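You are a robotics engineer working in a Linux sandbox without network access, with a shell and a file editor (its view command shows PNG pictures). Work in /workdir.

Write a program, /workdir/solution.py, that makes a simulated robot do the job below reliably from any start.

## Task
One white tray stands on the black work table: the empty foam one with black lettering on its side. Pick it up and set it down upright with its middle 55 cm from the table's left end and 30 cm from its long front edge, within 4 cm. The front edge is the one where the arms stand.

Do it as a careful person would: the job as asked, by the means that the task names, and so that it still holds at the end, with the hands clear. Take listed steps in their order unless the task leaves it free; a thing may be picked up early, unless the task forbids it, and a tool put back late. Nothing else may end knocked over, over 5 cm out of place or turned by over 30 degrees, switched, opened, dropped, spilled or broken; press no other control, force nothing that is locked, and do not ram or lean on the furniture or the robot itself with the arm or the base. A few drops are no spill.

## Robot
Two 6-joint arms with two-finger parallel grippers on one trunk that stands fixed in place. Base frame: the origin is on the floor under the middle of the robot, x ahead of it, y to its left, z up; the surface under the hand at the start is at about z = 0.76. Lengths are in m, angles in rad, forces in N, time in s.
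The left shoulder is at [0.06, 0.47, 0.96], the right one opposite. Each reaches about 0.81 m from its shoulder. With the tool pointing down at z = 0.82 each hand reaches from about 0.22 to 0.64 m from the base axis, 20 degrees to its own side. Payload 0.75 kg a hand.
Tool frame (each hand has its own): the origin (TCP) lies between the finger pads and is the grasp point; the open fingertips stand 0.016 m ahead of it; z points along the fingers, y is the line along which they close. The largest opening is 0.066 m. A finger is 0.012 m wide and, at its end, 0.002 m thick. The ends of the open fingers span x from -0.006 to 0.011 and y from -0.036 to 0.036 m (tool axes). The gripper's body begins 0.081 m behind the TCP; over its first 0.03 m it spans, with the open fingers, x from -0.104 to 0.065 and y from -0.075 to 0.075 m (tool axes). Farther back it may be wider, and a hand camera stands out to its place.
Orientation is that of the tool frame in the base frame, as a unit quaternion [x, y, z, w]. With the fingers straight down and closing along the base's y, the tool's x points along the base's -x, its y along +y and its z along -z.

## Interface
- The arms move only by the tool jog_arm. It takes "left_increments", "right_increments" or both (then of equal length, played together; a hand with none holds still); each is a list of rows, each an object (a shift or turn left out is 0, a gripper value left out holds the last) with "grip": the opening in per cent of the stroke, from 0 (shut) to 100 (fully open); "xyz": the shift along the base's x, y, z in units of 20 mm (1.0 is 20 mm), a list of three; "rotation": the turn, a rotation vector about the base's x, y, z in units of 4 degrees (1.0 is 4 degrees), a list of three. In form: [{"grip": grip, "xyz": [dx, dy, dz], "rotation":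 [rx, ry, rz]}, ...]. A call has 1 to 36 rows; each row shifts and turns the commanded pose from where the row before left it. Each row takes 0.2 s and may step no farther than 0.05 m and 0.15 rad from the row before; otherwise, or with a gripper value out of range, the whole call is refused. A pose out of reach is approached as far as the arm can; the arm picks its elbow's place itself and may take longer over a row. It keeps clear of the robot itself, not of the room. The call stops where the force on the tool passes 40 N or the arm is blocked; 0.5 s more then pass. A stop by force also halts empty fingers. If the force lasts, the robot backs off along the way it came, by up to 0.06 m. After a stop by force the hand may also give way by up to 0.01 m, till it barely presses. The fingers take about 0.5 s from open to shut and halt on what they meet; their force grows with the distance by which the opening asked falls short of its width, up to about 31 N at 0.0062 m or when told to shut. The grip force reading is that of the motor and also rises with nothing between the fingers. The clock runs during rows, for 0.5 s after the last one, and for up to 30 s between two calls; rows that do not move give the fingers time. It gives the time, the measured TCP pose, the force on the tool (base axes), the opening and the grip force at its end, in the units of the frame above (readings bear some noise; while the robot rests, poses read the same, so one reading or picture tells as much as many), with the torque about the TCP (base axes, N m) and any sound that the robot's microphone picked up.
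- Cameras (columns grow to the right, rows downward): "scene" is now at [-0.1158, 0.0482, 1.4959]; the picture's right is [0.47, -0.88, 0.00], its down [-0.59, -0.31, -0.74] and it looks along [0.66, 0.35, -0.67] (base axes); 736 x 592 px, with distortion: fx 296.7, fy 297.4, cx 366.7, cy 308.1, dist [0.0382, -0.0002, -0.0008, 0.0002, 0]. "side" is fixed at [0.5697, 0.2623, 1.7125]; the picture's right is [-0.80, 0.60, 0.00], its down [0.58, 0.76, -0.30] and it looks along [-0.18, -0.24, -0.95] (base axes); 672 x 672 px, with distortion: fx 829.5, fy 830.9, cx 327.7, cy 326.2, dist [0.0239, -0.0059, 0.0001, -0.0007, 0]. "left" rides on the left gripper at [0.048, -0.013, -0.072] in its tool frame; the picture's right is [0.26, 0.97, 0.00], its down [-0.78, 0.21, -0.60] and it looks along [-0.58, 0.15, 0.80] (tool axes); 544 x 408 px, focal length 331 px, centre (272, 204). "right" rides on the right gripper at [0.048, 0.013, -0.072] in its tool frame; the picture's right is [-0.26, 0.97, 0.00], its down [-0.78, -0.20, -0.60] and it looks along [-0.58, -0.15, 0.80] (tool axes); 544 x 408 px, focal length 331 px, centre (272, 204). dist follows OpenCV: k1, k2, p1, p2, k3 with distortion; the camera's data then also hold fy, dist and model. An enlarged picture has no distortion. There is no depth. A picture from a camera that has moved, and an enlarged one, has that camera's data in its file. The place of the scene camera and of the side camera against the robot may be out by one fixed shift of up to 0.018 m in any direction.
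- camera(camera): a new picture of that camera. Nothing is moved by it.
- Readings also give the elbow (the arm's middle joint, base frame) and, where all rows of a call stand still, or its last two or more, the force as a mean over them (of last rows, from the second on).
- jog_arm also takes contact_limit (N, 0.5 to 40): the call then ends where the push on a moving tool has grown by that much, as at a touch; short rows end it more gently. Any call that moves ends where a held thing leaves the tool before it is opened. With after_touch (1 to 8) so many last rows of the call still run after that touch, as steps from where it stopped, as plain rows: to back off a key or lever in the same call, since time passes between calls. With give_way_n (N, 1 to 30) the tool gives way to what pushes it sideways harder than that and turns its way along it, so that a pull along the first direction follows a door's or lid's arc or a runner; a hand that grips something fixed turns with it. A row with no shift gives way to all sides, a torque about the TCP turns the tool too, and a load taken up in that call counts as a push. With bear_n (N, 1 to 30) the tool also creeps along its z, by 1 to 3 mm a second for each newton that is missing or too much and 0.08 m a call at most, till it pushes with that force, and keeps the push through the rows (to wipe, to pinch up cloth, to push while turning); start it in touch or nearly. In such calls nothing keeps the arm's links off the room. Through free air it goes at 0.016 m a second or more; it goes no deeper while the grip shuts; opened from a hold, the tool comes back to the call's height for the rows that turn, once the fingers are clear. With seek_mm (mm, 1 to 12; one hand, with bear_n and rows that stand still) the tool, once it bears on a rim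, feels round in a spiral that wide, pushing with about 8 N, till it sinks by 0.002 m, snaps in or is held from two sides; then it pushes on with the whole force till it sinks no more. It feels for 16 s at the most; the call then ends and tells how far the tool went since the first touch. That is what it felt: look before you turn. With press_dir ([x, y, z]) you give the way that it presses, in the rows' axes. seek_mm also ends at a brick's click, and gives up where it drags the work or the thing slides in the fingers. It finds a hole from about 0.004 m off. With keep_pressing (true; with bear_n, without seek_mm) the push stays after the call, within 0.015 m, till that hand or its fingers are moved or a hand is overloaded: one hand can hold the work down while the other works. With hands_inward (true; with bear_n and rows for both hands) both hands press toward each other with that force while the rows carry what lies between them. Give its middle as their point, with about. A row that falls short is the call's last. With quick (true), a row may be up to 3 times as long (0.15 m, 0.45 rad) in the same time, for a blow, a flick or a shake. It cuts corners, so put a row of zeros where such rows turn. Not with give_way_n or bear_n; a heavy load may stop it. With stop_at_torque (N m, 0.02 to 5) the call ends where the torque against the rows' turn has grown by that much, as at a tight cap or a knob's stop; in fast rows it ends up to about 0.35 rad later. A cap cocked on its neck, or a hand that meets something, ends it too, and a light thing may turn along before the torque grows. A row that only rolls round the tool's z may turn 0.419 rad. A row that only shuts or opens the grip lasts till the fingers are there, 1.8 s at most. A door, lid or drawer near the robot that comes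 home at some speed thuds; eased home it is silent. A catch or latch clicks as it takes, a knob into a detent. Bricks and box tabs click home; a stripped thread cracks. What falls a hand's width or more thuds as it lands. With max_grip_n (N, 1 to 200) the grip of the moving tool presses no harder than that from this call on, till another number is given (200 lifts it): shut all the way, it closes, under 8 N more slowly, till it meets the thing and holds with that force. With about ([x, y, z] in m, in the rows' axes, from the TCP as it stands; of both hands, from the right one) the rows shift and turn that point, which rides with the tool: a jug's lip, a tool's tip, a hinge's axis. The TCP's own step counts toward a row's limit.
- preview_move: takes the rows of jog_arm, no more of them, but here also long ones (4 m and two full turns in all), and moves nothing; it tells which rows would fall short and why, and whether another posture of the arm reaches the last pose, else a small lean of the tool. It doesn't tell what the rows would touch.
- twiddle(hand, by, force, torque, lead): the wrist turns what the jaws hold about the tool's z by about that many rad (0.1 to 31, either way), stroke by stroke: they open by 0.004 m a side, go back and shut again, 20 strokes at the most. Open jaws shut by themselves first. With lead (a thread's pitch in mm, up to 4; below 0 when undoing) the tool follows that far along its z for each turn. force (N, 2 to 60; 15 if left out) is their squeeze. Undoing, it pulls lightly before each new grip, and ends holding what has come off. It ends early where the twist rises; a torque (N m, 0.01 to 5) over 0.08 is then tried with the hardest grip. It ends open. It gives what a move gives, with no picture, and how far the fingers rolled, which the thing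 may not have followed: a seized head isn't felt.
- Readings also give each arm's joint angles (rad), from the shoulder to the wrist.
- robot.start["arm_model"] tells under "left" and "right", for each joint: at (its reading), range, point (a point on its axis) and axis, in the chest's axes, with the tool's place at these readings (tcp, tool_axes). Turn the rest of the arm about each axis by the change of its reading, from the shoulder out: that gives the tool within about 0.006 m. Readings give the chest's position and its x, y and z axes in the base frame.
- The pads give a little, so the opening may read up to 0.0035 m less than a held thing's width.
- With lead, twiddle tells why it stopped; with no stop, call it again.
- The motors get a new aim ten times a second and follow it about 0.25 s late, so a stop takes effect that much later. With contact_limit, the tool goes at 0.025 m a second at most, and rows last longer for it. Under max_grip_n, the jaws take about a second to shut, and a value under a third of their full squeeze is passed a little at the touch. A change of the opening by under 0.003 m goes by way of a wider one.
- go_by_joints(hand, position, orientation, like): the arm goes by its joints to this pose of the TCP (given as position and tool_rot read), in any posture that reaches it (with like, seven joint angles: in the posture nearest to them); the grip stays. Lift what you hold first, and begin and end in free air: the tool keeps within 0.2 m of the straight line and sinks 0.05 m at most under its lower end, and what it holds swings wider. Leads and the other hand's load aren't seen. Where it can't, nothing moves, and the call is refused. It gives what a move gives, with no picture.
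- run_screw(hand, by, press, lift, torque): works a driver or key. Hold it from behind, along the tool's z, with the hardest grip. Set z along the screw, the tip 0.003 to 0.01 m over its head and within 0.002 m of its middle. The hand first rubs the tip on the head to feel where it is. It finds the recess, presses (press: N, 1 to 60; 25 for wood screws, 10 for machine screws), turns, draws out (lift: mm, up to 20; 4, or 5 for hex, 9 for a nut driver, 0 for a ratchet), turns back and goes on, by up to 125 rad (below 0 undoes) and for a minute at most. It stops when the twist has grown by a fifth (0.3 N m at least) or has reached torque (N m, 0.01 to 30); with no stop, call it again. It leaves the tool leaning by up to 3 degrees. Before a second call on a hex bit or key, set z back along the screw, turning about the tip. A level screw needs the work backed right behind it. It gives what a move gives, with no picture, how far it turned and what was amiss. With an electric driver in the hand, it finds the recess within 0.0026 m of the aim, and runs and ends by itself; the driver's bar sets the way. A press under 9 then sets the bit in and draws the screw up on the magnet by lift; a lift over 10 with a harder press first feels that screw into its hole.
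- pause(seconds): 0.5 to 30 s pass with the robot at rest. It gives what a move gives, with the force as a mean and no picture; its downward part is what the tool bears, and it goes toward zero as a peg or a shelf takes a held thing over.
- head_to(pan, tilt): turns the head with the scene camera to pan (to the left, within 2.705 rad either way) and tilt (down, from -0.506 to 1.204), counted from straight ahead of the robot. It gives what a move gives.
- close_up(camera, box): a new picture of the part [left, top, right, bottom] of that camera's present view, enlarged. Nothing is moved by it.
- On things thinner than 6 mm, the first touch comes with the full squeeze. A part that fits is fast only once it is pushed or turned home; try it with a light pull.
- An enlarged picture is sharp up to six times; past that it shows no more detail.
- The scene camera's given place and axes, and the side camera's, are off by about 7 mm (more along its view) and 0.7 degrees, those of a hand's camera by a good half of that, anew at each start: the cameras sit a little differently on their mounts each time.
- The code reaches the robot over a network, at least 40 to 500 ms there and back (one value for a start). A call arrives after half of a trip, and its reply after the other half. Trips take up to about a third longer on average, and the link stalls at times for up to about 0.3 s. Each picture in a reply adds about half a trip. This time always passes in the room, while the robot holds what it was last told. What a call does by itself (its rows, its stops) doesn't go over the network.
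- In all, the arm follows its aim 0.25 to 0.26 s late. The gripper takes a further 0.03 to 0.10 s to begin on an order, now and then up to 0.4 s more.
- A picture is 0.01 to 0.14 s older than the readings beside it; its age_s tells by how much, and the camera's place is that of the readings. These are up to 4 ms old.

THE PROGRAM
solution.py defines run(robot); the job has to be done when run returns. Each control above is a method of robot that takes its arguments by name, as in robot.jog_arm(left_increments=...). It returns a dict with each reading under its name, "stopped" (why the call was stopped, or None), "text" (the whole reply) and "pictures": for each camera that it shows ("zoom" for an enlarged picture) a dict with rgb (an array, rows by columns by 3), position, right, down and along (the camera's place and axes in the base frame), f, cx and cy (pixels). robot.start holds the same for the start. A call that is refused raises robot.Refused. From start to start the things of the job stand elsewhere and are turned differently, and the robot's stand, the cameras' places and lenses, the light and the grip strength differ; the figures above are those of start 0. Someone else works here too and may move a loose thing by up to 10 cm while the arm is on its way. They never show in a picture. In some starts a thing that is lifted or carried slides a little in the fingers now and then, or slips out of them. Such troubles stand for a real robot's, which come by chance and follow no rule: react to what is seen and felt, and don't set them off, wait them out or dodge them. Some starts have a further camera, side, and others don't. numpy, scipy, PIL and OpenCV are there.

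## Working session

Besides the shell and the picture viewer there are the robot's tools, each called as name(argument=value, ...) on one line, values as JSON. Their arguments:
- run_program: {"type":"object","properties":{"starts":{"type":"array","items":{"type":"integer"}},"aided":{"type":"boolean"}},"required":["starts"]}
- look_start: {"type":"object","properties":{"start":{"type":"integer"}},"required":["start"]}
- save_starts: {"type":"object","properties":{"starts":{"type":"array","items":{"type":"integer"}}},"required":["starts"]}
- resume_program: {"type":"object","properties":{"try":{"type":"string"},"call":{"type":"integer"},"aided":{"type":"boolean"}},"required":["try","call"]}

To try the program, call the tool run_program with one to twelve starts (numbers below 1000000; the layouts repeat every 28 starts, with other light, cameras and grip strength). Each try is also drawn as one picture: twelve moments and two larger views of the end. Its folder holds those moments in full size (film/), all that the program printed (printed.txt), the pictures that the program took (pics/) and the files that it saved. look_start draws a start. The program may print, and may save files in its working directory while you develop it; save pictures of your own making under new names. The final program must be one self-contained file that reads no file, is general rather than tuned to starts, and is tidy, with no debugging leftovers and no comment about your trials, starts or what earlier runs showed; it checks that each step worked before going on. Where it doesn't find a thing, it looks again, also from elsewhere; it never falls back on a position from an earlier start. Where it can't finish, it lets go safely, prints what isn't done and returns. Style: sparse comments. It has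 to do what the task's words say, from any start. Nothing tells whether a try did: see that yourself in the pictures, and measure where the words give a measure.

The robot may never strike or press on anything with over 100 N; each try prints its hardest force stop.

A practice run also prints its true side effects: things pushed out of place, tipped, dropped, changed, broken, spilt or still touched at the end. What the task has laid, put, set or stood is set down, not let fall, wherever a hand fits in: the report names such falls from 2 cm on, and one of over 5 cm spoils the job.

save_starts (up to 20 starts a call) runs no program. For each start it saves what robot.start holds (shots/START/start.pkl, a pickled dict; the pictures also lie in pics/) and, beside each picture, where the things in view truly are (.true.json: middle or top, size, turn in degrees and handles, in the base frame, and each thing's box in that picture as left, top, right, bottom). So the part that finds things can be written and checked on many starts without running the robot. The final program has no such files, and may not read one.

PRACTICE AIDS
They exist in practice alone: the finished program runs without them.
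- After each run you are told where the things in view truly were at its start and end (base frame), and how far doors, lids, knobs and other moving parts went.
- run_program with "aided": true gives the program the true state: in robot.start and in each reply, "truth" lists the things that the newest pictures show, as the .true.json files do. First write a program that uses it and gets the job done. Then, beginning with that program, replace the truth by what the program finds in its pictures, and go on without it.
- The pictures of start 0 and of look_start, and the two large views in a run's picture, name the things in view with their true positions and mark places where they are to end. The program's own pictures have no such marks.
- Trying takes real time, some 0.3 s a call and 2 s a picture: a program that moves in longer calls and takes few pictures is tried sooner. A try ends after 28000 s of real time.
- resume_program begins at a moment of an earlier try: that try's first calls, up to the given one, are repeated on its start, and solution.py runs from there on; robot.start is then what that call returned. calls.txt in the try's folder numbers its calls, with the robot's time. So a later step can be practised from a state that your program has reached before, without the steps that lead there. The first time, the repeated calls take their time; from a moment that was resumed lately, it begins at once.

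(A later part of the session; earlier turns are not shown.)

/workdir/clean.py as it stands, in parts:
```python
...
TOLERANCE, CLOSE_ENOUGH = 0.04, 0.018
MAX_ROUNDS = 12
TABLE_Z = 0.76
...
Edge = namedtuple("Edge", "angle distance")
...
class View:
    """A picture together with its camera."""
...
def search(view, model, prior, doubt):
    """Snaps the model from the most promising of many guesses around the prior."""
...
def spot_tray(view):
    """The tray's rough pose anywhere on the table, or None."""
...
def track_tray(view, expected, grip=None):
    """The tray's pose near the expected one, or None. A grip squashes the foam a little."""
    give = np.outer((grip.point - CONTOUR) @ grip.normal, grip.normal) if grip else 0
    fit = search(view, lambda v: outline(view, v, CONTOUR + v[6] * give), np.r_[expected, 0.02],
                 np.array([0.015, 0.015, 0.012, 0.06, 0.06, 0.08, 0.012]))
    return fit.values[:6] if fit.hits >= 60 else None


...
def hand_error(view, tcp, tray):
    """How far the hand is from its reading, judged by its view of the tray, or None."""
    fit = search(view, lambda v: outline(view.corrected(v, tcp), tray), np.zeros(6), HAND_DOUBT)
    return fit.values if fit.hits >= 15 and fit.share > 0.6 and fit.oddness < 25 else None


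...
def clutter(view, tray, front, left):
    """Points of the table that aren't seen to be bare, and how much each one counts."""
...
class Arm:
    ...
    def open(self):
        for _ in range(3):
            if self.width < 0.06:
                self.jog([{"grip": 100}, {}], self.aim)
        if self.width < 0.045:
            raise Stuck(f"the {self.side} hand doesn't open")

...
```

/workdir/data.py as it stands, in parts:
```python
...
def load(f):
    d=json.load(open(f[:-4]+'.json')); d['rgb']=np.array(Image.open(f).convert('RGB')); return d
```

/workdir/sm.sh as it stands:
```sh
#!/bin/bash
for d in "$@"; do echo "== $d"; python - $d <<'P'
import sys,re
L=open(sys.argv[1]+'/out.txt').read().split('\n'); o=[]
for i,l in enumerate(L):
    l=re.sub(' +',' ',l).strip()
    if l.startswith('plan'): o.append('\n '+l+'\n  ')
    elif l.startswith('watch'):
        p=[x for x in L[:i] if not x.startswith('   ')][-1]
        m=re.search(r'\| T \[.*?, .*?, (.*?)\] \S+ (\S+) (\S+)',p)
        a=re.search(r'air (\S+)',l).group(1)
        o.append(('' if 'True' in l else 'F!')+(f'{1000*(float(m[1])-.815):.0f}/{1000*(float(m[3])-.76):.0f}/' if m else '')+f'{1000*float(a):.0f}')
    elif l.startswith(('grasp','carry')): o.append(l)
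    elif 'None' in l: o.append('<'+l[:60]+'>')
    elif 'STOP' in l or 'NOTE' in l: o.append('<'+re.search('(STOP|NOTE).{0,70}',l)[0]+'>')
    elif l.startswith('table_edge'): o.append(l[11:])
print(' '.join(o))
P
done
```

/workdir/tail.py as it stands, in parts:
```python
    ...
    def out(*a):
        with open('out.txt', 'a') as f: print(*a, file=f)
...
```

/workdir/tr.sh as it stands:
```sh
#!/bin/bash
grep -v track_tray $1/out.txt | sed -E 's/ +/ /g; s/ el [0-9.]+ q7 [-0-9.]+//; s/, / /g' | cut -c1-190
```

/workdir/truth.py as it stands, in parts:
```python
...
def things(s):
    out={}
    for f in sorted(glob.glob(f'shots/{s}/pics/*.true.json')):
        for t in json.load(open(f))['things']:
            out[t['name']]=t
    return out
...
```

```bash
cd /workdir && ./tr.sh runs/012_start13 | grep -B3 -A5 'watch False' | tail -42; python - <<'E'
import glob,re,numpy as np
H=[];T=[];D=[]
for f in glob.glob('runs/00[89]*/out.txt')+glob.glob('runs/01[01]*/out.txt'):
    for l in open(f):
        m=re.search(r'(hand_error|track_tray|head_error).*\((\d+), (\S+), (\S+)\)',l)
        if m: {'hand_error':H,'track_tray':T,'head_error':D}[m[1]].append([float(m[i]) for i in (2,3,4)])
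for A in (H,T,D): print(len(A),np.percentile(A,[0,1,5,50,99,100],axis=0).T.round(2).tolist())
E
```

```text
 watch True [0.025 0.097 0.074] air 0.034 z 0.035 tilt [-0.2 0.3] droop [-1.2 -1. ]
 None INJECT drop
88.4 left 7 [0.3385 0.1867 0.8967] [1.3 -1.5 -5.6] w 0.0 | T [0.464 0.183 0.815] 97.0 0 0.76
 watch False [0.019 0.093 0.132] air -0.002 z 0.001 tilt [ 0.1 -1.4] droop [-0.9 -1. ]
 carry False
91.5 left 2 [0.339 0.1863 0.8976] [-0.6 0.0 -7.1] w 0.066 | T [0.464 0.183 0.815] 97.0 0 0.76
93.2 left 4 [0.3361 0.1905 0.9297] [-0.6 -0.6 -8.1] w 0.066 | T [0.464 0.183 0.815] 97.0 0 0.76
96.8 left 13 [0.2661 0.4335 1.1452] [1.8 -1.8 -7.8] w 0.066 | T [0.464 0.183 0.815] 97.0 0 0.76
 spot_tray [0.468 0.195 0.76 0. 0. 1.7 ]
--
176.9 left 6 [0.331 0.1908 0.8634] [-2.1 0.5 -10.5] w 0.0232 | T [0.462 0.188 0.835] 98.0 2 0.773
 watch True [0.021 0.126 0.074] air 0.015 z 0.02 tilt [0.2 1.5] droop [-1.3 -2.4]
180.3 left 7 [0.3331 0.1411 0.8792] [-10.4 11.1 -1.8] w 0.0232 | T [0.466 0.145 0.819] 99.0 1 0.761
 watch False [0.016 0.127 0.112] air 0.0 z 0.004 tilt [-0.2 -1.2] droop [-0.1 -1.3]
 carry False
183.1 left 2 [0.3335 0.1398 0.8792] [-2.9 3.7 1.5] w 0.0655 | T [0.467 0.144 0.815] 98.0 0 0.76
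185.4 left 7 [0.3351 0.1416 0.9287] [-1.2 -0.7 -9.7] w 0.0655 | T [0.467 0.144 0.815] 98.0 0 0.76
189.1 left 14 [0.2977 0.435 1.1457] [0.9 -1.2 -7.5] w 0.0655 | T [0.467 0.144 0.815] 98.0 0 0.76
 spot_tray [0.471 0.157 0.76 0. 0. 1.721]
--
272.2 right 6 [0.375 -0.1057 0.849] [-0.7 -0.8 -10.1] w 0.0232 | T [0.492 -0.064 0.827] 111.0 3 0.765
 watch True [-0.001 0.125 0.074] air 0.007 z 0.013 tilt [-0.5 1.9] droop [ 2.3 -2.9]
274.9 right 3 [0.3775 -0.1036 0.8651] [3.3 3.9 -6.4] w 0.0235 | T [0.495 -0.063 0.815] 111.0 0 0.76
 watch False [-0. 0.124 0.107] air -0.002 z 0.001 tilt [ 0.5 -0.4] droop [ 2. -3.2]
 carry False
277.6 right 2 [0.3775 -0.1033 0.8661] [5.3 5.6 -5.1] w 0.066 | T [0.495 -0.062 0.815] 111.0 0 0.76
279.7 right 6 [0.373 -0.1058 0.9191] [-2.7 -3.9 -8.8] w 0.066 | T [0.495 -0.062 0.815] 111.0 0 0.76
283.7 right 15 [0.2931 -0.4555 1.139] [-0.8 1.5 -8.5] w 0.066 | T [0.495 -0.062 0.815] 111.0 0 0.76
 spot_tray [ 0.501 -0.052 0.76 0. 0. 1.932]
208 [[20.0, 21.07, 23.0, 34.0, 99.0, 99.0], [0.8, 0.83, 0.89, 1.0, 1.0, 1.0], [0.0, 0.1, 0.3, 1.3, 7.8, 8.4]]
948 [[84.0, 93.0, 97.0, 110.0, 120.0, 120.0], [0.7, 0.78, 0.81, 0.92, 1.0, 1.0], [0.0, 0.0, 0.0, 0.3, 3.6, 7.8]]
46 [[106.0, 108.25, 111.25, 119.0, 120.0, 120.0], [0.88, 0.9, 0.93, 0.99, 1.0, 1.0], [0.0, 0.05, 0.1, 0.75, 4.46, 4.5]]
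```

```bash
cd /workdir && cat > t9.py <<'E'
from clean import *; from data import *; import truth,sys
from scipy.spatial import cKDTree
R=[]
for d in sorted(sum((glob.glob(p) for p in sys.argv[1:]),[])):
    n=int(d.split('start')[1]); tb=truth.things(n%28)['work table']['top']; F=sorted(glob.glob(d+'/pics/*scene.png'))
    C=[];T=[]
    for f in (F[1],F[-1]):
        v=View(load(f)); r=spot_tray(v); T.append(r); C.append(clutter(v,r,Edge(np.pi,0.35-tb[0]),Edge(np.pi/2,tb[1]+0.9)))
    new=cKDTree(C[0][0]).query(C[1][0][C[1][1]==1])[0]>0.02
    R.append((n,int(new.sum())))
print(R)
E
python t9.py 'runs/00[89]*' 'runs/01[01]*'
```

```text
[(10, 0), (13, 0), (2, 0), (22, 0), (4, 0), (5, 3), (6, 0), (7, 0), (8, 0), (9, 0), (11, 0), (12, 0), (14, 0), (15, 0), (16, 0), (17, 2), (18, 0), (20, 0), (21, 0), (24, 0), (25, 0), (26, 0), (27, 0), (40, 0), (41, 0), (42, 0), (43, 0), (44, 0), (45, 0), (46, 0), (47, 0), (48, 0), (49, 0), (50, 0), (51, 0), (52, 0), (53, 2), (54, 0), (55, 0), (56, 0), (57, 0), (58, 0), (59, 0), (60, 0), (61, 0), (62, 0)]
```

```bash
cd /workdir && sed -i 's/MAX_ROUNDS = 12/MAX_ROUNDS = 16/; s/return fit.values\[:6\] if fit.hits >= 60/return fit.values[:6] if fit.hits >= 66/; s/fit.hits >= 15 and/fit.hits >= 12 and/' clean.py && cp clean.py solution.py && python -m pyflakes solution.py; awk 'length>100' solution.py; sed -n '/^class Arm/,$p' solution.py
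```

```text
class Arm:
    def __init__(self, robot, side):
        self.robot, self.side = robot, side
        start = robot.start
        self.shoulder = np.add(start["chest position"], start["arm_model"][side]["point"][1])
        inward = -np.sign(self.shoulder[1])
        self.rest_position = self.shoulder + [0.24, 0.02 * inward, 0.18]
        self.rest_rotation = about_z(inward * np.pi / 4) * DOWN
        self.error = np.zeros(6)
        self.read(start)
        self.aim = self.position, self.rotation

    def read(self, reply):
        self.position = np.array(reply[self.side + "_position"])
        self.rotation = Rot.from_quat(reply[self.side + "_tool_rot"])
        self.width = reply[self.side + "_grip_width"]

    def pose(self):
        return self.position + self.error[:3], Rot.from_rotvec(self.error[3:]) * self.rotation

    def sag(self, position):
        """How far the hand will hang below this aim. Reaching out takes up the slack."""
        now, then = (apart(p, self.shoulder) for p in (self.aim[0], position - self.error[:3]))
        hanging = np.clip(self.aim[0][2] - self.position[2], 0, 0.02)
        return hanging * np.interp(then - now, [-0.005, 0.012], [0.9, 0.2])

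    def droop(self):
        """The tilt by which the soft wrist falls short of its aim."""
        short = (self.aim[1] * self.rotation.inv()).as_rotvec()
        return Rot.from_rotvec(np.clip(short, -0.1, 0.1) * [1, 1, 0])

    def jog(self, rows, aim, **options):
        reply = self.robot.jog_arm(**{self.side + "_increments": rows}, **options)
        self.read(reply)
        failed = (reply["stopped"] or "out of reach" in reply["text"]
                  or np.linalg.norm(self.position - aim[0]) > 0.05)
        self.aim = (self.position, self.rotation) if failed else aim
        return not failed

    def move(self, position, rotation, step=0.03, **options):
        """Goes straight to a pose, turning by way of the wrist's middle range."""
        position = position - self.error[:3]
        rotation = Rot.from_rotvec(-self.error[3:]) * rotation
        ends = [(r * self.rest_rotation.inv()).as_rotvec() for r in (self.aim[1], rotation)]
        way = max(np.linalg.norm(position - self.aim[0]), np.linalg.norm(ends[1] - ends[0]) / 4)
        count = int(way / step) + 1
        points = np.linspace(self.aim[0], position, count + 1)
        turns = Rot.from_rotvec(np.linspace(*ends, count + 1)) * self.rest_rotation
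        twists = (turns[1:] * turns[:-1].inv()).as_rotvec(degrees=True)
        rows = [{"xyz": (shift / 0.02).tolist(), "rotation": (twist / 4).tolist()}
                for shift, twist in zip(np.diff(points, axis=0), twists)]
        for first in range(0, count, 35):
            last = min(first + 35, count)
            if not self.jog(rows[first:last] + [{}], (points[last], turns[last]), **options):
                return False
        return True

    def rise(self, height):
        for _ in range(3):
            position, rotation = self.pose()
            if position[2] > height - 0.025:
                return
            self.move(np.array([*position[:2], height]), rotation, 0.012)
        if self.pose()[0][2] < height - 0.035:
            raise Stuck(f"the {self.side} hand can't rise")

    def travel(self, position, rotation):
        return self.move(position, rotation) or self.move(position, rotation, 0.01)

    def park(self):
        if np.linalg.norm(self.pose()[0] - self.rest_position) > 0.04:
            self.rise(TABLE_Z + GRIP_HEIGHT + HOVER)
            if not self.travel(self.rest_position, self.rest_rotation):
                raise Stuck(f"the {self.side} arm can't draw back")

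    def shut(self):
        self.jog([{"grip": 0}, {}, {}, {}], self.aim, max_grip_n=GRIP_FORCE)

    def open(self):
        for _ in range(3):
            if self.width < 0.06:
                self.jog([{"grip": 100}, {}], self.aim)
        if self.width < 0.045:
            raise Stuck(f"the {self.side} hand doesn't open")

    def holds_wall(self):
        return abs(self.width - WALL) < 0.007


class Job:
    def __init__(self, robot):
        self.robot = robot
        self.arms = {side: Arm(robot, side) for side in ("right", "left")}
        self.scene = self.scene_tray = self.head_error = self.tray = None
        self.front = self.left = self.goal = None
        self.grip = self.in_hand = None

    def picture(self, camera):
        picture = self.robot.camera(camera=camera)["pictures"][camera]
        return View(picture, camera if camera in self.arms else None)

    def close_up(self, scene, pose):
        middle = pose[:3] + WALL_TOP / 2 * UP
        depth = (middle - scene.eye) @ scene.axes[2]
        half = np.minimum(scene.focal * [0.38, 0.305] / depth, scene.size / 2 - 1)
        centre = np.clip(scene.project(middle), half, scene.size - half)
        box = [int(v) for v in (*(centre - half), *(centre + half))]
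        return View(self.robot.close_up(camera="scene", box=box)["pictures"]["zoom"])

    def look(self, expected):
        view = self.close_up(self.scene, expected).corrected(self.head_error)
        return track_tray(view, expected, self.grip)

    def locate(self):
        """Looks for the tray anywhere in the head's view."""
        scene = self.picture("scene")
        rough = spot_tray(scene)
        if rough is None:
            return False
        if self.head_error is None:
            self.head_error = head_error(self.close_up(scene, rough), rough)
        if self.head_error is None:
            return False
        scene = scene.corrected(self.head_error)
        tray = track_tray(self.close_up(scene, rough).corrected(self.head_error), rough)
        if tray is not None:
            self.scene, self.scene_tray, self.tray = scene, tray, tray
        return tray is not None

    def take_stock(self):
        """Draws the hands back, then finds the tray and its place."""
        self.let_go()
        if self.goal is not None and (self.locate() or self.locate()):
            return
        for pan, tilt in HEAD_AIMS * 2:
            self.robot.head_to(pan=pan, tilt=tilt)
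            self.robot.pause(seconds=0.5)
            self.head_error = None
            surveyed = self.locate() and self.survey()
            self.let_go()
            if surveyed and (self.locate() or self.locate()):
                return
        raise Stuck("the tray or the table's edges aren't to be seen")

    def sight(self, arm):
        """Ties a hand to the tray by its camera. Gives the corrected view, or None."""
        view = self.picture(arm.side)
        before, self.tray = self.tray, self.look(self.tray)
        if self.tray is None:
            self.tray = before
            return None
        if not unmoved(self.tray, before, 0.006):
            return None
        error = hand_error(view, arm.position, level_pose(*place_of(self.tray)))
        if error is None:
            return None
        arm.error = error
        return view.corrected(error, arm.position)

    def survey(self):
        """Finds the goal from the table's edges. The stand can hide the front one from the head."""
        arm, findings = self.arms["left"], []
        for x, beside, z, yaw in SURVEY_SPOTS:
            spot = np.array([x, np.clip(self.tray[1] + beside, 0.2, 0.6), z])
            arm.travel(spot, about_z(yaw) * DOWN)
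            view = self.sight(arm) or (self.locate() and self.sight(arm))
            if not view:
                continue
            tray = level_pose(*place_of(self.tray))
            front = table_edge(view, tray, np.radians(np.arange(155, 205, 0.4)))
            left = front and (table_edge(self.scene, self.scene_tray, [front.angle - np.pi / 2])
                              or table_edge(view, tray, [front.angle - np.pi / 2]))
            if not left:
                continue
            goal = (heading(front.angle) * (front.distance - FROM_FRONT)
                    + heading(left.angle) * (left.distance - FROM_LEFT))[:2]
            alike = [other for other in findings if apart(other, goal) < 0.015]
            if alike:
                self.front, self.left, self.goal = front, left, np.mean([goal, *alike], axis=0)
                return True
            findings.append(goal)
        return False

    def grasp(self, grip, route):
        """Brings the fingers down astride the wall and shuts them."""
        arm, planned = self.arms[grip.side], self.tray
        midway = (route[0] + route[-1]) / 2
        outward = about_z(planned[5] - midway[2]).apply(
            about_z(midway[2]).apply(grip.point) + midway - arm.shoulder)
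        sighted = False
        for height in (HOVER, HOVER - 0.022):
            position, rotation = tool_pose(grip, self.tray, outward)
            if not arm.travel(position + height * UP, rotation):
                return False
            sighted = bool(self.sight(arm) or self.sight(arm))
            if not unmoved(self.tray, planned, 0.015):
                return False
        if not sighted:
            return False
        position, rotation = tool_pose(grip, self.tray, outward)
        arm.move(position + (HOVER - 0.035) * UP, rotation, 0.005)
        arm.move(position - LAG * UP, rotation, 0.005, contact_limit=9)
        if arm.pose()[0][2] > position[2] + 0.012:
            return False
        arm.shut()
        if not arm.holds_wall():
            return False
        self.grip = grip
        return self.watch(self.tray) and unmoved(self.tray, planned, 0.04)

    def watch(self, expected):
        """Sees how the tray sits in the hand; true while it is well held."""
        arm = self.arms[self.grip.side]
        pose = self.look(expected)
        if pose is None:
            pose = self.look(self.tray)
        if pose is None:
            self.in_hand = None
            return False
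        position, rotation = arm.pose()
        back = attitude(pose).inv()
        point = back.apply(position - pose[:3])
        self.tray, self.in_hand = pose, (point, back * arm.droop() * rotation)
        upright = Rot.from_rotvec(self.grip.lean * self.grip.normal).apply(UP)
        return (arm.holds_wall() and point[2] < WALL_TOP - 0.003
                and (back * rotation).apply(-UP) @ upright > np.cos(0.22))

    def bring(self, place, height, step):
        """Takes the held tray, level, to a place; true while it is well held."""
        arm, target = self.arms[self.grip.side], level_pose(*place, height)
        point, turn = self.in_hand
        position = attitude(target).apply(point) + target[:3]
        if height > 0:
            position[2] += arm.sag(position)
        arm.move(position, attitude(target) * turn, step)
        return self.watch(level_pose(*place, max(height - 0.008, 0)))

    def carry(self, route):
        """Lifts the tray and takes it along the route, low over the table."""
        for place in route:
            for extra in (0, 0, 0.005, 0.01):
                if not self.bring(place, LIFT + extra, 0.009) or apart(self.tray, place) > 0.03:
                    return False
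                if air_under(self.tray) > 0.012:
                    break
            else:
                return False
        self.set_down(route[-1])
        return True

    def is_down(self):
        return self.in_hand and self.tray[2] < TABLE_Z + 0.005

    def set_down(self, place):
        arm = self.arms[self.grip.side]
        for press in (0, 0.006, 0.012):
            if arm.width < 0.005 or self.is_down():
                return
            if self.in_hand is None:
                position, rotation = arm.pose()
                position[2] = TABLE_Z + GRIP_HEIGHT - LAG
                arm.move(position, rotation, 0.005)
                return
            self.bring(place, -LAG - press, 0.005)

    def let_go(self):
        if self.grip:
            self.set_down(place_of(self.tray))
        self.grip = self.in_hand = None
        for arm in self.arms.values():
            arm.open()
            arm.park()

    def do(self):
        shoulders = {side: arm.shoulder for side, arm in self.arms.items()}
        failed = []
        for _ in range(MAX_ROUNDS):
            self.take_stock()
            if apart(self.tray, self.goal) < CLOSE_ENOUGH:
                break
            obstacles = clutter(self.scene, self.scene_tray, self.front, self.left)
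            grip, route = plan(self.tray, self.goal, heading(self.front.angle), obstacles,
                               shoulders, failed)
            if not (self.grasp(grip, route) and self.carry(route)):
                failed.append(grip)
        else:
            self.take_stock()
        if apart(self.tray, self.goal) > TOLERANCE:
            raise Stuck("it couldn't be brought there")
        if np.hypot(*self.tray[3:5]) > 0.08:
            raise Stuck("it doesn't stand level")


def run(robot):
    job = Job(robot)
    try:
        job.do()
        print(f"Done: the tray stands {100 * apart(job.tray, job.goal):.1f} cm from its place.")
    except (Stuck, robot.Refused) as trouble:
        print(f"Not done, the tray isn't set in its place: {trouble}.")
        try:
            job.let_go()
        except (Stuck, robot.Refused) as further:
            print(f"The hands aren't clear: {further}.")
python3.13: No module named pyflakes
```

run_program(starts=[1013,2047,3391,4502,5678,7110,8231,9004,12345,23456,34567,45679])

```text
start 1013: the program ran to its end; ended at 107 s after 55 calls; force stops 0; side effects: none; picture: runs/013_start1013/film.png
truly, at the start (base frame, m): white tray middle [0.406, 0.176, 0.815], turned 88.0 degrees; work table top [0.55, -0.5, 0.76], turned -90.0 degrees
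truly, at the end (base frame, m): white tray middle [0.499, -0.151, 0.815], turned 108.0 degrees; work table top [0.55, -0.5, 0.76], turned -90.0 degrees
truly, parts that move: emergency stop slides from 0 (shut) to 8 (open) mm: 0 at the start, 0 to 0 on the way, 0 at the end; right feed button slides from 0 (shut) to 4 (open) mm: -0 at the start, -0 to -0 on the way, -0 at the end; left feed button slides from 0 (shut) to 4 (open) mm: -0 at the start, -0 to -0 on the way, -0 at the end
Done: the tray stands 0.4 cm from its place.

start 2047: the program ran to its end; ended at 101 s after 51 calls; force stops 0; side effects: none; picture: runs/013_start2047/film.png
truly, at the start (base frame, m): white tray middle [0.507, 0.135, 0.815], turned -72.0 degrees; work table top [0.55, -0.5, 0.76], turned -90.0 degrees; lid middle [0.79, 0.151, 0.923], turned -110.0 degrees; ink bottle middle [0.79, 0.151, 0.844], turned -110.0 degrees; lid middle [0.77, 0.361, 0.923], turned -90.0 degrees
truly, at the end (base frame, m): white tray middle [0.507, -0.15, 0.815], turned -71.0 degrees; work table top [0.55, -0.5, 0.76], turned -90.0 degrees
Done: the tray stands 0.4 cm from its place.

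start 3391: the program ran to its end; ended at 119 s after 72 calls; force stops 0; side effects: none; picture: runs/013_start3391/film.png
truly, at the start (base frame, m): white tray middle [0.507, 0.135, 0.815], turned -72.0 degrees; work table top [0.55, -0.5, 0.76], turned -90.0 degrees
truly, at the end (base frame, m): white tray middle [0.504, -0.152, 0.815], turned -72.0 degrees; work table top [0.55, -0.5, 0.76], turned -90.0 degrees; spray bottle trigger middle [0.53, -0.711, 0.985], turned to -0.0 degrees (shut 0.0, open 20.0)
truly, parts that move: spray bottle trigger turns from 0 (shut) to 20 (open) degrees: -0 at the start, -0 to -0 on the way, -0 at the end
Done: the tray stands 0.1 cm from its place.

start 4502: the program ran to its end; ended at 127 s after 72 calls; force stops 0; side effects: none; picture: runs/013_start4502/film.png
truly, at the start (base frame, m): white tray middle [0.482, 0.128, 0.815], turned -179.0 degrees; work table top [0.6, -0.5, 0.76], turned -90.0 degrees
truly, at the end (base frame, m): white tray middle [0.552, -0.153, 0.815], turned -179.0 degrees; work table top [0.6, -0.5, 0.76], turned -90.0 degrees; spray bottle trigger middle [0.58, -0.711, 0.985], turned to -0.0 degrees (shut 0.0, open 20.0)
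truly, parts that move: spray bottle trigger turns from 0 (shut) to 20 (open) degrees: -0 at the start, -0 to -0 on the way, -0 at the end; right feed button slides from 0 (shut) to 4 (open) mm: -0 at the start, -0 to -0 on the way, -0 at the end
Done: the tray stands 0.2 cm from its place.

start 5678: the program ran to its end; ended at 86 s after 57 calls; force stops 0; side effects: none; picture: runs/013_start5678/film.png
truly, at the start (base frame, m): white tray middle [0.482, 0.128, 0.815], turned -179.0 degrees; work table top [0.6, -0.5, 0.76], turned -90.0 degrees; lid middle [0.82, 0.21, 0.923], turned -90.0 degrees
truly, at the end (base frame, m): white tray middle [0.551, -0.152, 0.815], turned -179.0 degrees; work table top [0.6, -0.5, 0.76], turned -90.0 degrees; spray bottle trigger middle [0.58, -0.711, 0.985], turned to -0.0 degrees (shut 0.0, open 20.0)
truly, parts that move: spray bottle trigger turns from 0 (shut) to 20 (open) degrees: -0 at the start, -0 to -0 on the way, -0 at the end
Done: the tray stands 0.3 cm from its place.

start 7110: the program ran to its end; ended at 209 s after 130 calls; force stops 0; side effects: none; picture: runs/013_start7110/film.png
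truly, at the start (base frame, m): white tray middle [0.522, 0.158, 0.815], turned 100.0 degrees; work table top [0.55, -0.5, 0.76], turned -90.0 degrees; lid middle [0.77, 0.207, 0.923], turned -90.0 degrees; rinse water bottle middle [0.77, 0.207, 0.844], turned -90.0 degrees; lid middle [0.79, -0.003, 0.923], turned -110.0 degrees
truly, at the end (base frame, m): white tray middle [0.5, -0.15, 0.815], turned 122.0 degrees; work table top [0.55, -0.5, 0.76], turned -90.0 degrees
truly, parts that move: spray bottle trigger turns from 0 (shut) to 20 (open) degrees: -0 at the start, -0 to -0 on the way, -0 at the end
Done: the tray stands 0.1 cm from its place.

start 8231: the program ran to its end; ended at 81 s after 53 calls; force stops 0; side effects: none; picture: runs/013_start8231/film.png
truly, at the start (base frame, m): white tray middle [0.472, 0.117, 0.815], turned 68.0 degrees; work table top [0.55, -0.5, 0.76], turned -90.0 degrees
truly, at the end (base frame, m): white tray middle [0.506, -0.148, 0.815], turned 108.0 degrees; work table top [0.55, -0.5, 0.76], turned -90.0 degrees
truly, parts that move: right feed button slides from 0 (shut) to 4 (open) mm: -0 at the start, -0 to -0 on the way, -0 at the end; emergency stop slides from 0 (shut) to 8 (open) mm: 0 at the start, 0 to 0 on the way, 0 at the end; left feed button slides from 0 (shut) to 4 (open) mm: -0 at the start, -0 to -0 on the way, -0 at the end; load button slides from 0 (shut) to 4 (open) mm: -0 at the start, -0 to -0 on the way, -0 at the end; purge button slides from 0 (shut) to 4 (open) mm: -0 at the start, -0 to -0 on the way, -0 at the end
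Done: the tray stands 0.0 cm from its place.

start 9004: the program ran to its end; ended at 158 s after 97 calls; force stops 0; side effects: none; picture: runs/013_start9004/film.png
truly, at the start (base frame, m): white tray middle [0.401, 0.175, 0.815], turned -81.0 degrees; work table top [0.55, -0.5, 0.76], turned -90.0 degrees; lid middle [0.79, 0.151, 0.923], turned -110.0 degrees; ink bottle middle [0.79, 0.151, 0.844], turned -110.0 degrees
truly, at the end (base frame, m): white tray middle [0.502, -0.149, 0.815], turned -59.0 degrees; work table top [0.55, -0.5, 0.76], turned -90.0 degrees; spray bottle trigger middle [0.53, -0.711, 0.985], turned to -0.0 degrees (shut 0.0, open 20.0)
truly, parts that move: spray bottle trigger turns from 0 (shut) to 20 (open) degrees: -0 at the start, -0 to -0 on the way, -0 at the end
Done: the tray stands 0.1 cm from its place.

start 12345: the program ran to its end; ended at 127 s after 70 calls; force stops 0; side effects: none; picture: runs/013_start12345/film.png
truly, at the start (base frame, m): white tray middle [0.416, 0.082, 0.815], turned 17.0 degrees; work table top [0.55, -0.55, 0.76], turned -90.0 degrees; lid middle [0.77, 0.17, 0.923], turned -90.0 degrees
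truly, at the end (base frame, m): white tray middle [0.505, -0.2, 0.815], turned 16.0 degrees; work table top [0.55, -0.55, 0.76], turned -90.0 degrees
Done: the tray stands 0.2 cm from its place.

start 23456: the program ran to its end; ended at 77 s after 49 calls; force stops 0; side effects: none; picture: runs/013_start23456/film.png
truly, at the start (base frame, m): white tray middle [0.424, 0.087, 0.815], turned 100.0 degrees; work table top [0.55, -0.5, 0.76], turned -90.0 degrees
truly, at the end (base frame, m): white tray middle [0.503, -0.15, 0.815], turned 100.0 degrees; work table top [0.55, -0.5, 0.76], turned -90.0 degrees; spray bottle trigger middle [0.53, -0.711, 0.985], turned to -0.0 degrees (shut 0.0, open 20.0)
truly, parts that move: spray bottle trigger turns from 0 (shut) to 20 (open) degrees: -0 at the start, -0 to -0 on the way, -0 at the end; emergency stop slides from 0 (shut) to 8 (open) mm: 0 at the start, 0 to 0 on the way, 0 at the end; right feed button slides from 0 (shut) to 4 (open) mm: -0 at the start, -0 to -0 on the way, -0 at the end; left feed button slides from 0 (shut) to 4 (open) mm: -0 at the start, -0 to -0 on the way, -0 at the end
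Done: the tray stands 0.2 cm from its place.

start 34567: the program ran to its end; ended at 87 s after 47 calls; force stops 0; side effects: none; picture: runs/013_start34567/film.png
truly, at the start (base frame, m): white tray middle [0.423, 0.087, 0.815], turned -16.0 degrees; work table top [0.55, -0.4, 0.76], turned -90.0 degrees
truly, at the end (base frame, m): white tray middle [0.502, -0.054, 0.815], turned -57.0 degrees; work table top [0.55, -0.4, 0.76], turned -90.0 degrees; spray bottle trigger middle [0.53, -0.611, 0.985], turned to -0.0 degrees (shut 0.0, open 20.0); spray bottle middle [0.53, -0.647, 0.895], turned -90.0 degrees
truly, parts that move: spray bottle trigger turns from 0 (shut) to 20 (open) degrees: -0 at the start, -0 to -0 on the way, -0 at the end
Done: the tray stands 0.1 cm from its place.

start 45679: the program ran to its end; ended at 86 s after 53 calls; force stops 0; side effects: none; picture: runs/013_start45679/film.png
truly, at the start (base frame, m): white tray middle [0.434, 0.198, 0.815], turned 131.0 degrees; work table top [0.55, -0.5, 0.76], turned -90.0 degrees; lid middle [0.79, 0.151, 0.923], turned -110.0 degrees; lid middle [0.77, 0.361, 0.923], turned -90.0 degrees
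truly, at the end (base frame, m): white tray middle [0.499, -0.151, 0.815], turned 110.0 degrees; work table top [0.55, -0.5, 0.76], turned -90.0 degrees
truly, parts that move: spray bottle trigger turns from 0 (shut) to 20 (open) degrees: -0 at the start, -0 to -0 on the way, -0 at the end
Done: the tray stands 0.2 cm from its place.
```

```bash
cd /workdir && head -30 runs/013_start7110/calls.txt | cut -c1-160; for s in 7110 9004 12345 3391 4502; do echo == $s; ls runs/013_start$s/pics | grep png | sed 's/.png//; s/_zoom/z/; s/_scene/S/; s/_left/L/; s/_right/R/' | tr '\n' ' '; echo; grep -i -E 'stop|left the' runs/013_start$s/calls.txt | cut -c1-200; done
```

```text
1 3.0 s jog_arm
2 6.2 s jog_arm
3 7.5 s head_to
4 8.6 s pause
5 8.7 s camera
6 9.7 s close_up
7 10.5 s close_up
8 13.3 s jog_arm
9 13.4 s camera
10 13.6 s close_up
11 17.4 s jog_arm
12 17.5 s camera
13 17.7 s close_up
14 22.5 s jog_arm
15 22.6 s camera
16 23.4 s close_up
17 27.2 s jog_arm
18 27.4 s camera
19 27.5 s close_up
20 29.4 s jog_arm
21 29.6 s camera
22 29.7 s close_up
23 32.1 s jog_arm
24 35.9 s jog_arm
25 39.9 s jog_arm
26 40.0 s close_up
27 42.5 s jog_arm
28 42.6 s close_up
29 44.7 s jog_arm
30 44.8 s close_up
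== 7110
000L 000R 000S 000_side 006S 007z 008z 010L 011z 014L 015z 018S 019z 021L 022z 025L 026z 031z 034z 036z 039z 041z 046S 047z 050L 051z 053L 054z 060z 062z 065z 067z 070z 072z 075z 080S 081z 084R 085z 087R 088z 094S 095z 097R 098z 101R 102z 107z 109z 111z 114z 119S 120z 122R 123z 126R 127z 132z 134z 136z 138z 141z 143z 145z 147z 150z 154S 155z 
== 9004
000L 000R 000S 000_side 006S 007z 008z 010L 011z 014L 015z 018S 019z 022R 023z 025R 026z 031z 034z 036z 038z 041z 046S 047z 050R 051z 053R 054z 060z 062z 065z 067z 070z 075S 076z 079R 080z 082R 083z 088z 091z 093z 095z 098z 100z 102z 105z 107z 109z 112z 117S 118z 
== 12345
000L 000R 000S 000_side 006S 007z 008z 011L 012z 014L 015z 018S 019z 022R 023z 025R 026z 032z 034z 037z 042S 043z 046R 047z 049R 050z 056z 058z 061z 063z 066z 068z 071z 073z 076z 078z 081z 086S 087z 
== 3391
000L 000R 000S 000_side 006S 007z 008z 010L 011z 014L 015z 018S 019z 021L 022z 025L 026z 031z 034z 036z 039z 041z 044z 046z 049z 054S 055z 058R 059z 061R 062z 068z 070z 073z 075z 078z 080z 083z 088S 089z 
== 4502
000L 000R 000S 000_side 006S 007z 008z 011L 012z 015L 016z 019S 020z 023L 024z 026L 027z 033z 035z 038z 040z 043z 045z 048z 053S 054z 057R 058z 060R 061z 067z 069z 072z 074z 077z 079z 082z 084z 090S 091z 
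```

View /workdir/runs/013_start7110/film.png

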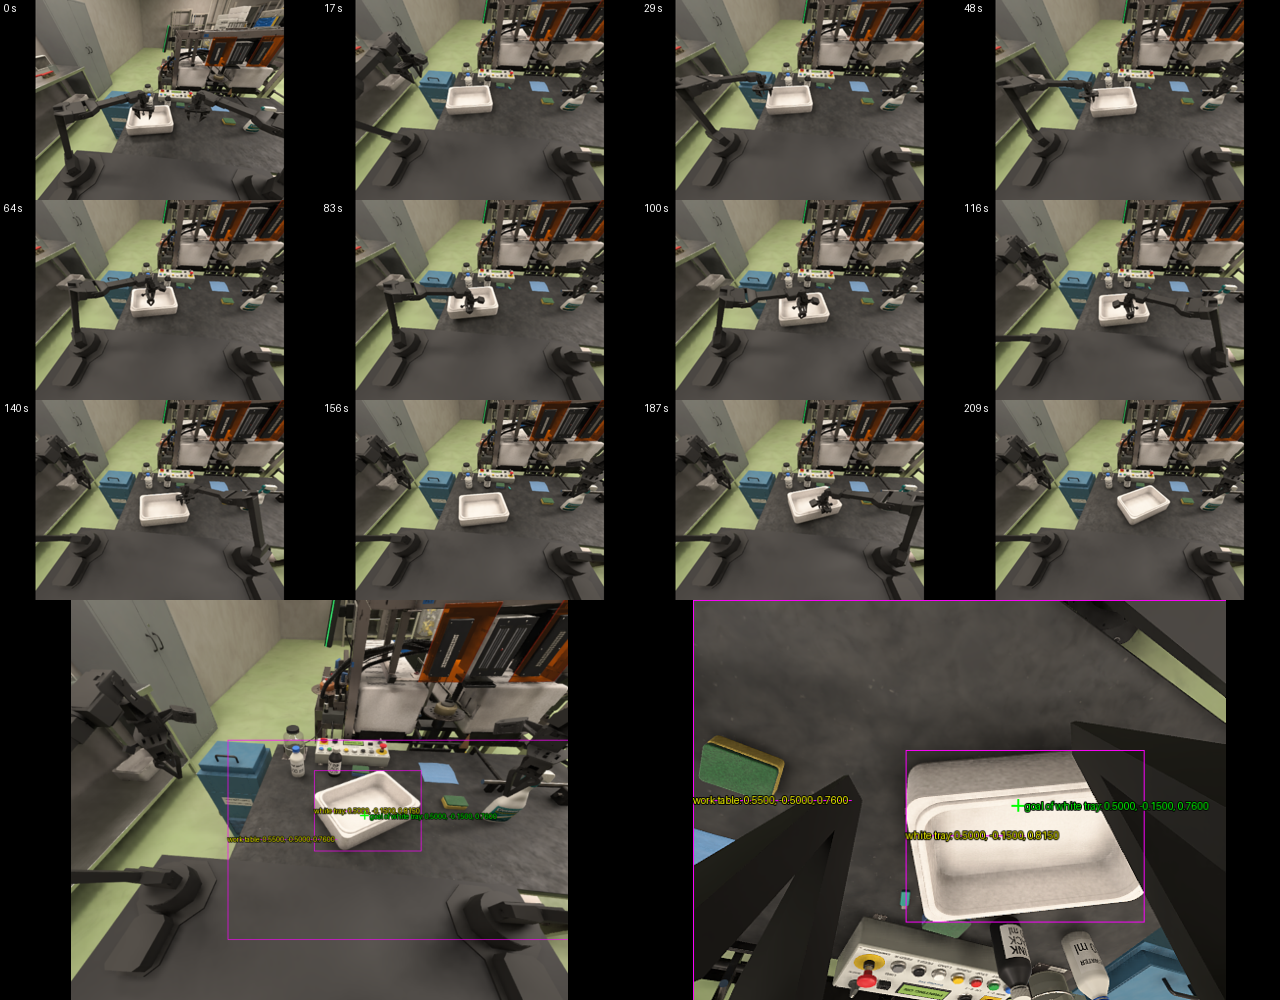

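```bash
cd /workdir && cat clean.py tail.py > solution.py
```

```text
(no output)
```

run_program(starts=[7110,9004,12345,3391,4502], aided=true)

```text
start 7110: the program ran to its end; ended at 179 s after 110 calls; force stops 0; side effects: none; picture: runs/014_start7110/film.png
truly, at the start (base frame, m): white tray middle [0.522, 0.158, 0.815], turned 100.0 degrees; work table top [0.55, -0.5, 0.76], turned -90.0 degrees; lid middle [0.77, 0.207, 0.923], turned -90.0 degrees; rinse water bottle middle [0.77, 0.207, 0.844], turned -90.0 degrees; lid middle [0.79, -0.003, 0.923], turned -110.0 degrees
truly, at the end (base frame, m): white tray middle [0.5, -0.15, 0.815], turned 107.0 degrees; work table top [0.55, -0.5, 0.76], turned -90.0 degrees
truly, parts that move: spray bottle trigger turns from 0 (shut) to 20 (open) degrees: -0 at the start, -0 to -0 on the way, -0 at the end; right feed button slides from 0 (shut) to 4 (open) mm: -0 at the start, -0 to -0 on the way, -0 at the end; left feed button slides from 0 (shut) to 4 (open) mm: -0 at the start, -0 to -0 on the way, -0 at the end; load button slides from 0 (shut) to 4 (open) mm: -0 at the start, -0 to -0 on the way, -0 at the end; emergency stop slides from 0 (shut) to 8 (open) mm: 0 at the start, 0 to 0 on the way, 0 at the end; purge button slides from 0 (shut) to 4 (open) mm: -0 at the start, -0 to -0 on the way, -0 at the end
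Done: the tray stands 0.2 cm from its place.

start 9004: the program ran to its end; ended at 116 s after 72 calls; force stops 0; side effects: none; picture: runs/014_start9004/film.png
truly, at the start (base frame, m): white tray middle [0.401, 0.175, 0.815], turned -81.0 degrees; work table top [0.55, -0.5, 0.76], turned -90.0 degrees; lid middle [0.79, 0.151, 0.923], turned -110.0 degrees; ink bottle middle [0.79, 0.151, 0.844], turned -110.0 degrees
truly, at the end (base frame, m): white tray middle [0.502, -0.151, 0.815], turned -78.0 degrees; work table top [0.55, -0.5, 0.76], turned -90.0 degrees; spray bottle trigger middle [0.53, -0.711, 0.985], turned to -0.0 degrees (shut 0.0, open 20.0)
truly, parts that move: spray bottle trigger turns from 0 (shut) to 20 (open) degrees: -0 at the start, -0 to -0 on the way, -0 at the end; emergency stop slides from 0 (shut) to 8 (open) mm: 0 at the start, 0 to 0 on the way, 0 at the end; right feed button slides from 0 (shut) to 4 (open) mm: -0 at the start, -0 to -0 on the way, -0 at the end; left feed button slides from 0 (shut) to 4 (open) mm: -0 at the start, -0 to -0 on the way, -0 at the end
Done: the tray stands 0.2 cm from its place.

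start 12345: the program ran to its end; ended at 126 s after 68 calls; force stops 0; side effects: none; picture: runs/014_start12345/film.png
truly, at the start (base frame, m): white tray middle [0.416, 0.082, 0.815], turned 17.0 degrees; work table top [0.55, -0.55, 0.76], turned -90.0 degrees; lid middle [0.77, 0.17, 0.923], turned -90.0 degrees
truly, at the end (base frame, m): white tray middle [0.509, -0.202, 0.815], turned 17.0 degrees; work table top [0.55, -0.55, 0.76], turned -90.0 degrees
truly, parts that move: right feed button slides from 0 (shut) to 4 (open) mm: -0 at the start, -0 to -0 on the way, -0 at the end; left feed button slides from 0 (shut) to 4 (open) mm: -0 at the start, -0 to -0 on the way, -0 at the end; emergency stop slides from 0 (shut) to 8 (open) mm: 0 at the start, 0 to 0 on the way, 0 at the end; load button slides from 0 (shut) to 4 (open) mm: -0 at the start, -0 to -0 on the way, -0 at the end
Done: the tray stands 0.4 cm from its place.

start 3391: the program ran to its end; ended at 120 s after 72 calls; force stops 0; side effects: none; picture: runs/014_start3391/film.png
truly, at the start (base frame, m): white tray middle [0.507, 0.135, 0.815], turned -72.0 degrees; work table top [0.55, -0.5, 0.76], turned -90.0 degrees
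truly, at the end (base frame, m): white tray middle [0.502, -0.15, 0.815], turned -72.0 degrees; work table top [0.55, -0.5, 0.76], turned -90.0 degrees; spray bottle trigger middle [0.53, -0.711, 0.985], turned to -0.0 degrees (shut 0.0, open 20.0)
truly, parts that move: spray bottle trigger turns from 0 (shut) to 20 (open) degrees: -0 at the start, -0 to -0 on the way, -0 at the end
Done: the tray stands 0.1 cm from its place.

start 4502: the program ran to its end; ended at 128 s after 72 calls; force stops 0; side effects: none; picture: runs/014_start4502/film.png
truly, at the start (base frame, m): white tray middle [0.482, 0.128, 0.815], turned -179.0 degrees; work table top [0.6, -0.5, 0.76], turned -90.0 degrees
truly, at the end (base frame, m): white tray middle [0.552, -0.154, 0.815], turned -179.0 degrees; work table top [0.6, -0.5, 0.76], turned -90.0 degrees; spray bottle trigger middle [0.58, -0.711, 0.985], turned to -0.0 degrees (shut 0.0, open 20.0)
truly, parts that move: spray bottle trigger turns from 0 (shut) to 20 (open) degrees: -0 at the start, -0 to -0 on the way, -0 at the end; right feed button slides from 0 (shut) to 4 (open) mm: -0 at the start, -0 to -0 on the way, -0 at the end; emergency stop slides from 0 (shut) to 8 (open) mm: 0 at the start, 0 to 0 on the way, 0 at the end; left feed button slides from 0 (shut) to 4 (open) mm: -0 at the start, -0 to -0 on the way, -0 at the end
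Done: the tray stands 0.2 cm from its place.
```

```bash
cd /workdir && cp clean.py solution.py; ./sm.sh runs/014_* | grep -v '^(' | cut -c1-300; ./tr.sh runs/014_start7110 | grep -B7 -A1 'grasp False'; for s in 7110 9004 12345; do ./tr.sh runs/014_start$s | grep -B4 'carry False'; done
```

```text
== runs/014_start12345
 plan right [-0.188 -0.015 0.074] -0.1 from [0.421 0.101 0.298] to [ 0.512 -0.182 0.298] 7 goal [ 0.512 -0.182]
   0/0/-3 grasp True 2/0/1 F!4/0/2 carry False 
 plan right [-0.044 -0.126 0.074] 0.1 from [0.417 0.094 0.297] to [ 0.512 -0.182 0.297] 7 goal [ 0.512 -0.182]
   0/0/-1 grasp True 12/3/8 21/18/22 29/28/30 32/32/31 36/34/32 35/34/33 35/33/33 35/33/32 0/0/-2 carry True
== runs/014_start3391
 plan left [0.188 0. 0.074] 0.0 from [0.514 0.134 1.892] to [ 0.47 -0.057 1.892] 6 goal [ 0.511 -0.152]
   0/0/0 grasp True 21/19/20 40/39/37 44/39/36 40/38/37 38/35/35 38/36/35 0/0/-0 carry True 
 plan right [0. 0.126 0.074] 0.0 from [ 0.471 -0.054 1.898] to [ 0.511 -0.152 1.898] 4 goal [ 0.511 -0.152]
   0/0/-2 grasp True 12/4/7 32/30/32 35/33/34 34/32/32 36/34/34 4/0/-2 carry True
== runs/014_start4502
 plan left [ 0.022 -0.126 0.074] -0.1 from [0.488 0.136 3.164] to [ 0.479 -0.005 3.164] 5 goal [ 0.56 -0.145]
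   0/0/1 grasp True 17/15/17 37/33/33 41/34/35 36/36/34 34/34/34 0/0/1 carry True 
 plan right [-0.022 -0.126 0.074] 0.0 from [ 0.477 -0.006 0.02 ] to [ 0.56 -0.145 0.02 ] 5 goal [ 0.56 -0.145]
   0/0/0 grasp True 11/3/7 27/25/28 32/30/31 34/34/34 34/34/33 42/35/33 0/0/0 carry True
== runs/014_start7110
 plan left [0.188 0.046 0.074] -0.1 from [0.529 0.166 1.76 ] to [ 0.513 -0.143 1.76 ] 9 goal [ 0.513 -0.143]
   0/0/-1 grasp True 25/22/23 38/37/35 F!0/0/3 carry False 
 plan left [0. 0.126 0.074] 0.0 from [0.509 0.126 1.776] to [0.429 0.035 1.776] 5 goal [ 0.513 -0.143]
   0/0/-3 grasp True 17/13/15 37/34/35 38/37/36 42/37/37 37/33/34 1/0/-0 carry True 
 plan right [-0.022 0.126 0.074] 0.0 from [0.431 0.036 1.778] to [ 0.513 -0.143 2.127] 5 goal [ 0.513 -0.143]
   0/0/-1 grasp True 8/-1/0 30/26/26 F!0/0/0 carry False 
 plan right [-0.188 0.015 0.074] 0.0 from [ 0.448 -0.007 1.872] to [ 0.513 -0.143 1.872] 4 goal [ 0.513 -0.143]
   0/0/-2 grasp True 15/13/13 24/16/17 35/34/32 38/32/30 1/0/-1 carry True
== runs/014_start9004
 plan right [-0.188 0.046 0.074] 0.1 from [0.396 0.177 1.731] to [ 0.497 -0.149 2.08 ] 9 goal [ 0.497 -0.149]
   0/0/-0 grasp True 6/0/5 22/19/22 F!0/0/1 carry False 
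 plan right [-0.188 0.015 0.074] 0.1 from [0.401 0.129 1.779] to [ 0.497 -0.149 1.779] 8 goal [ 0.497 -0.149]
   0/0/-1 grasp True 6/1/4 19/17/19 35/32/30 38/36/33 36/35/33 39/37/36 38/36/34 37/35/33 40/36/33 0/0/-1 carry True
46.4 left 4 [0.4275 0.3386 0.8711] [15.0 -5.4 -3.7] w 0.0232 | T [0.5 0.162 0.853] 100.0 0 0.797
 watch True [0.187 0.046 0.075] air 0.035 z 0.037 tilt [-0.1 -0.4] droop [-0.4 -1. ]
49.9 left 7 [0.4285 0.2945 0.8769] [-8.6 6.6 1.0] w 0.0232 | T [0.502 0.119 0.815] 101.0 0 0.76
 watch False [0.189 0.042 0.111] air 0.003 z 0.005 tilt [-0.1 0.7] droop [0.4 0.6]
 carry False
--
126.9 right 3 [0.299 -0.0124 0.8669] [11.4 17.3 -4.5] w 0.0232 | T [0.422 0.025 0.845] 101.0 1 0.786
 watch True [-0.023 0.127 0.072] air 0.026 z 0.029 tilt [0.1 0.9] droop [ 2. -2.5]
129.9 right 8 [0.3223 -0.0649 0.8721] [11.6 17.2 -2.2] w 0.0232 | T [0.439 -0.013 0.815] 107.0 0 0.76
 watch False [-0.026 0.127 0.108] air 0.0 z 0.001 tilt [ 0.2 -0.4] droop [ 1.7 -2.7]
 carry False
48.7 right 3 [0.3852 -0.0174 0.8568] [11.2 16.2 -5.5] w 0.0232 | T [0.401 0.169 0.837] -81.0 1 0.779
 watch True [-0.187 0.045 0.07 ] air 0.022 z 0.024 tilt [-0.1 -0.4] droop [ 1.6 -1.1]
52.1 right 7 [0.4008 -0.0605 0.8677] [9.4 13.5 -4.3] w 0.0232 | T [0.406 0.127 0.815] -78.0 0 0.76
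 watch False [-0.188 0.044 0.102] air 0.001 z 0.003 tilt [0. 0.7] droop [ 1.2 -1. ]
 carry False
52.3 right 6 [0.24 0.0156 0.8422] [1.3 5.7 -9.2] w 0.0232 | T [0.414 0.075 0.817] 17.0 1 0.76
 watch True [-0.188 -0.016 0.083] air 0.001 z 0.002 tilt [0.4 0.1] droop [ 2.6 -2.2]
55.2 right 4 [0.2406 0.0169 0.8642] [0.5 1.0 -9.2] w 0.0232 | T [0.414 0.076 0.819] 17.0 1 0.76
 watch False [-0.187 -0.016 0.101] air 0.002 z 0.004 tilt [0.2 0.4] droop [ 2.7 -2.4]
 carry False
```

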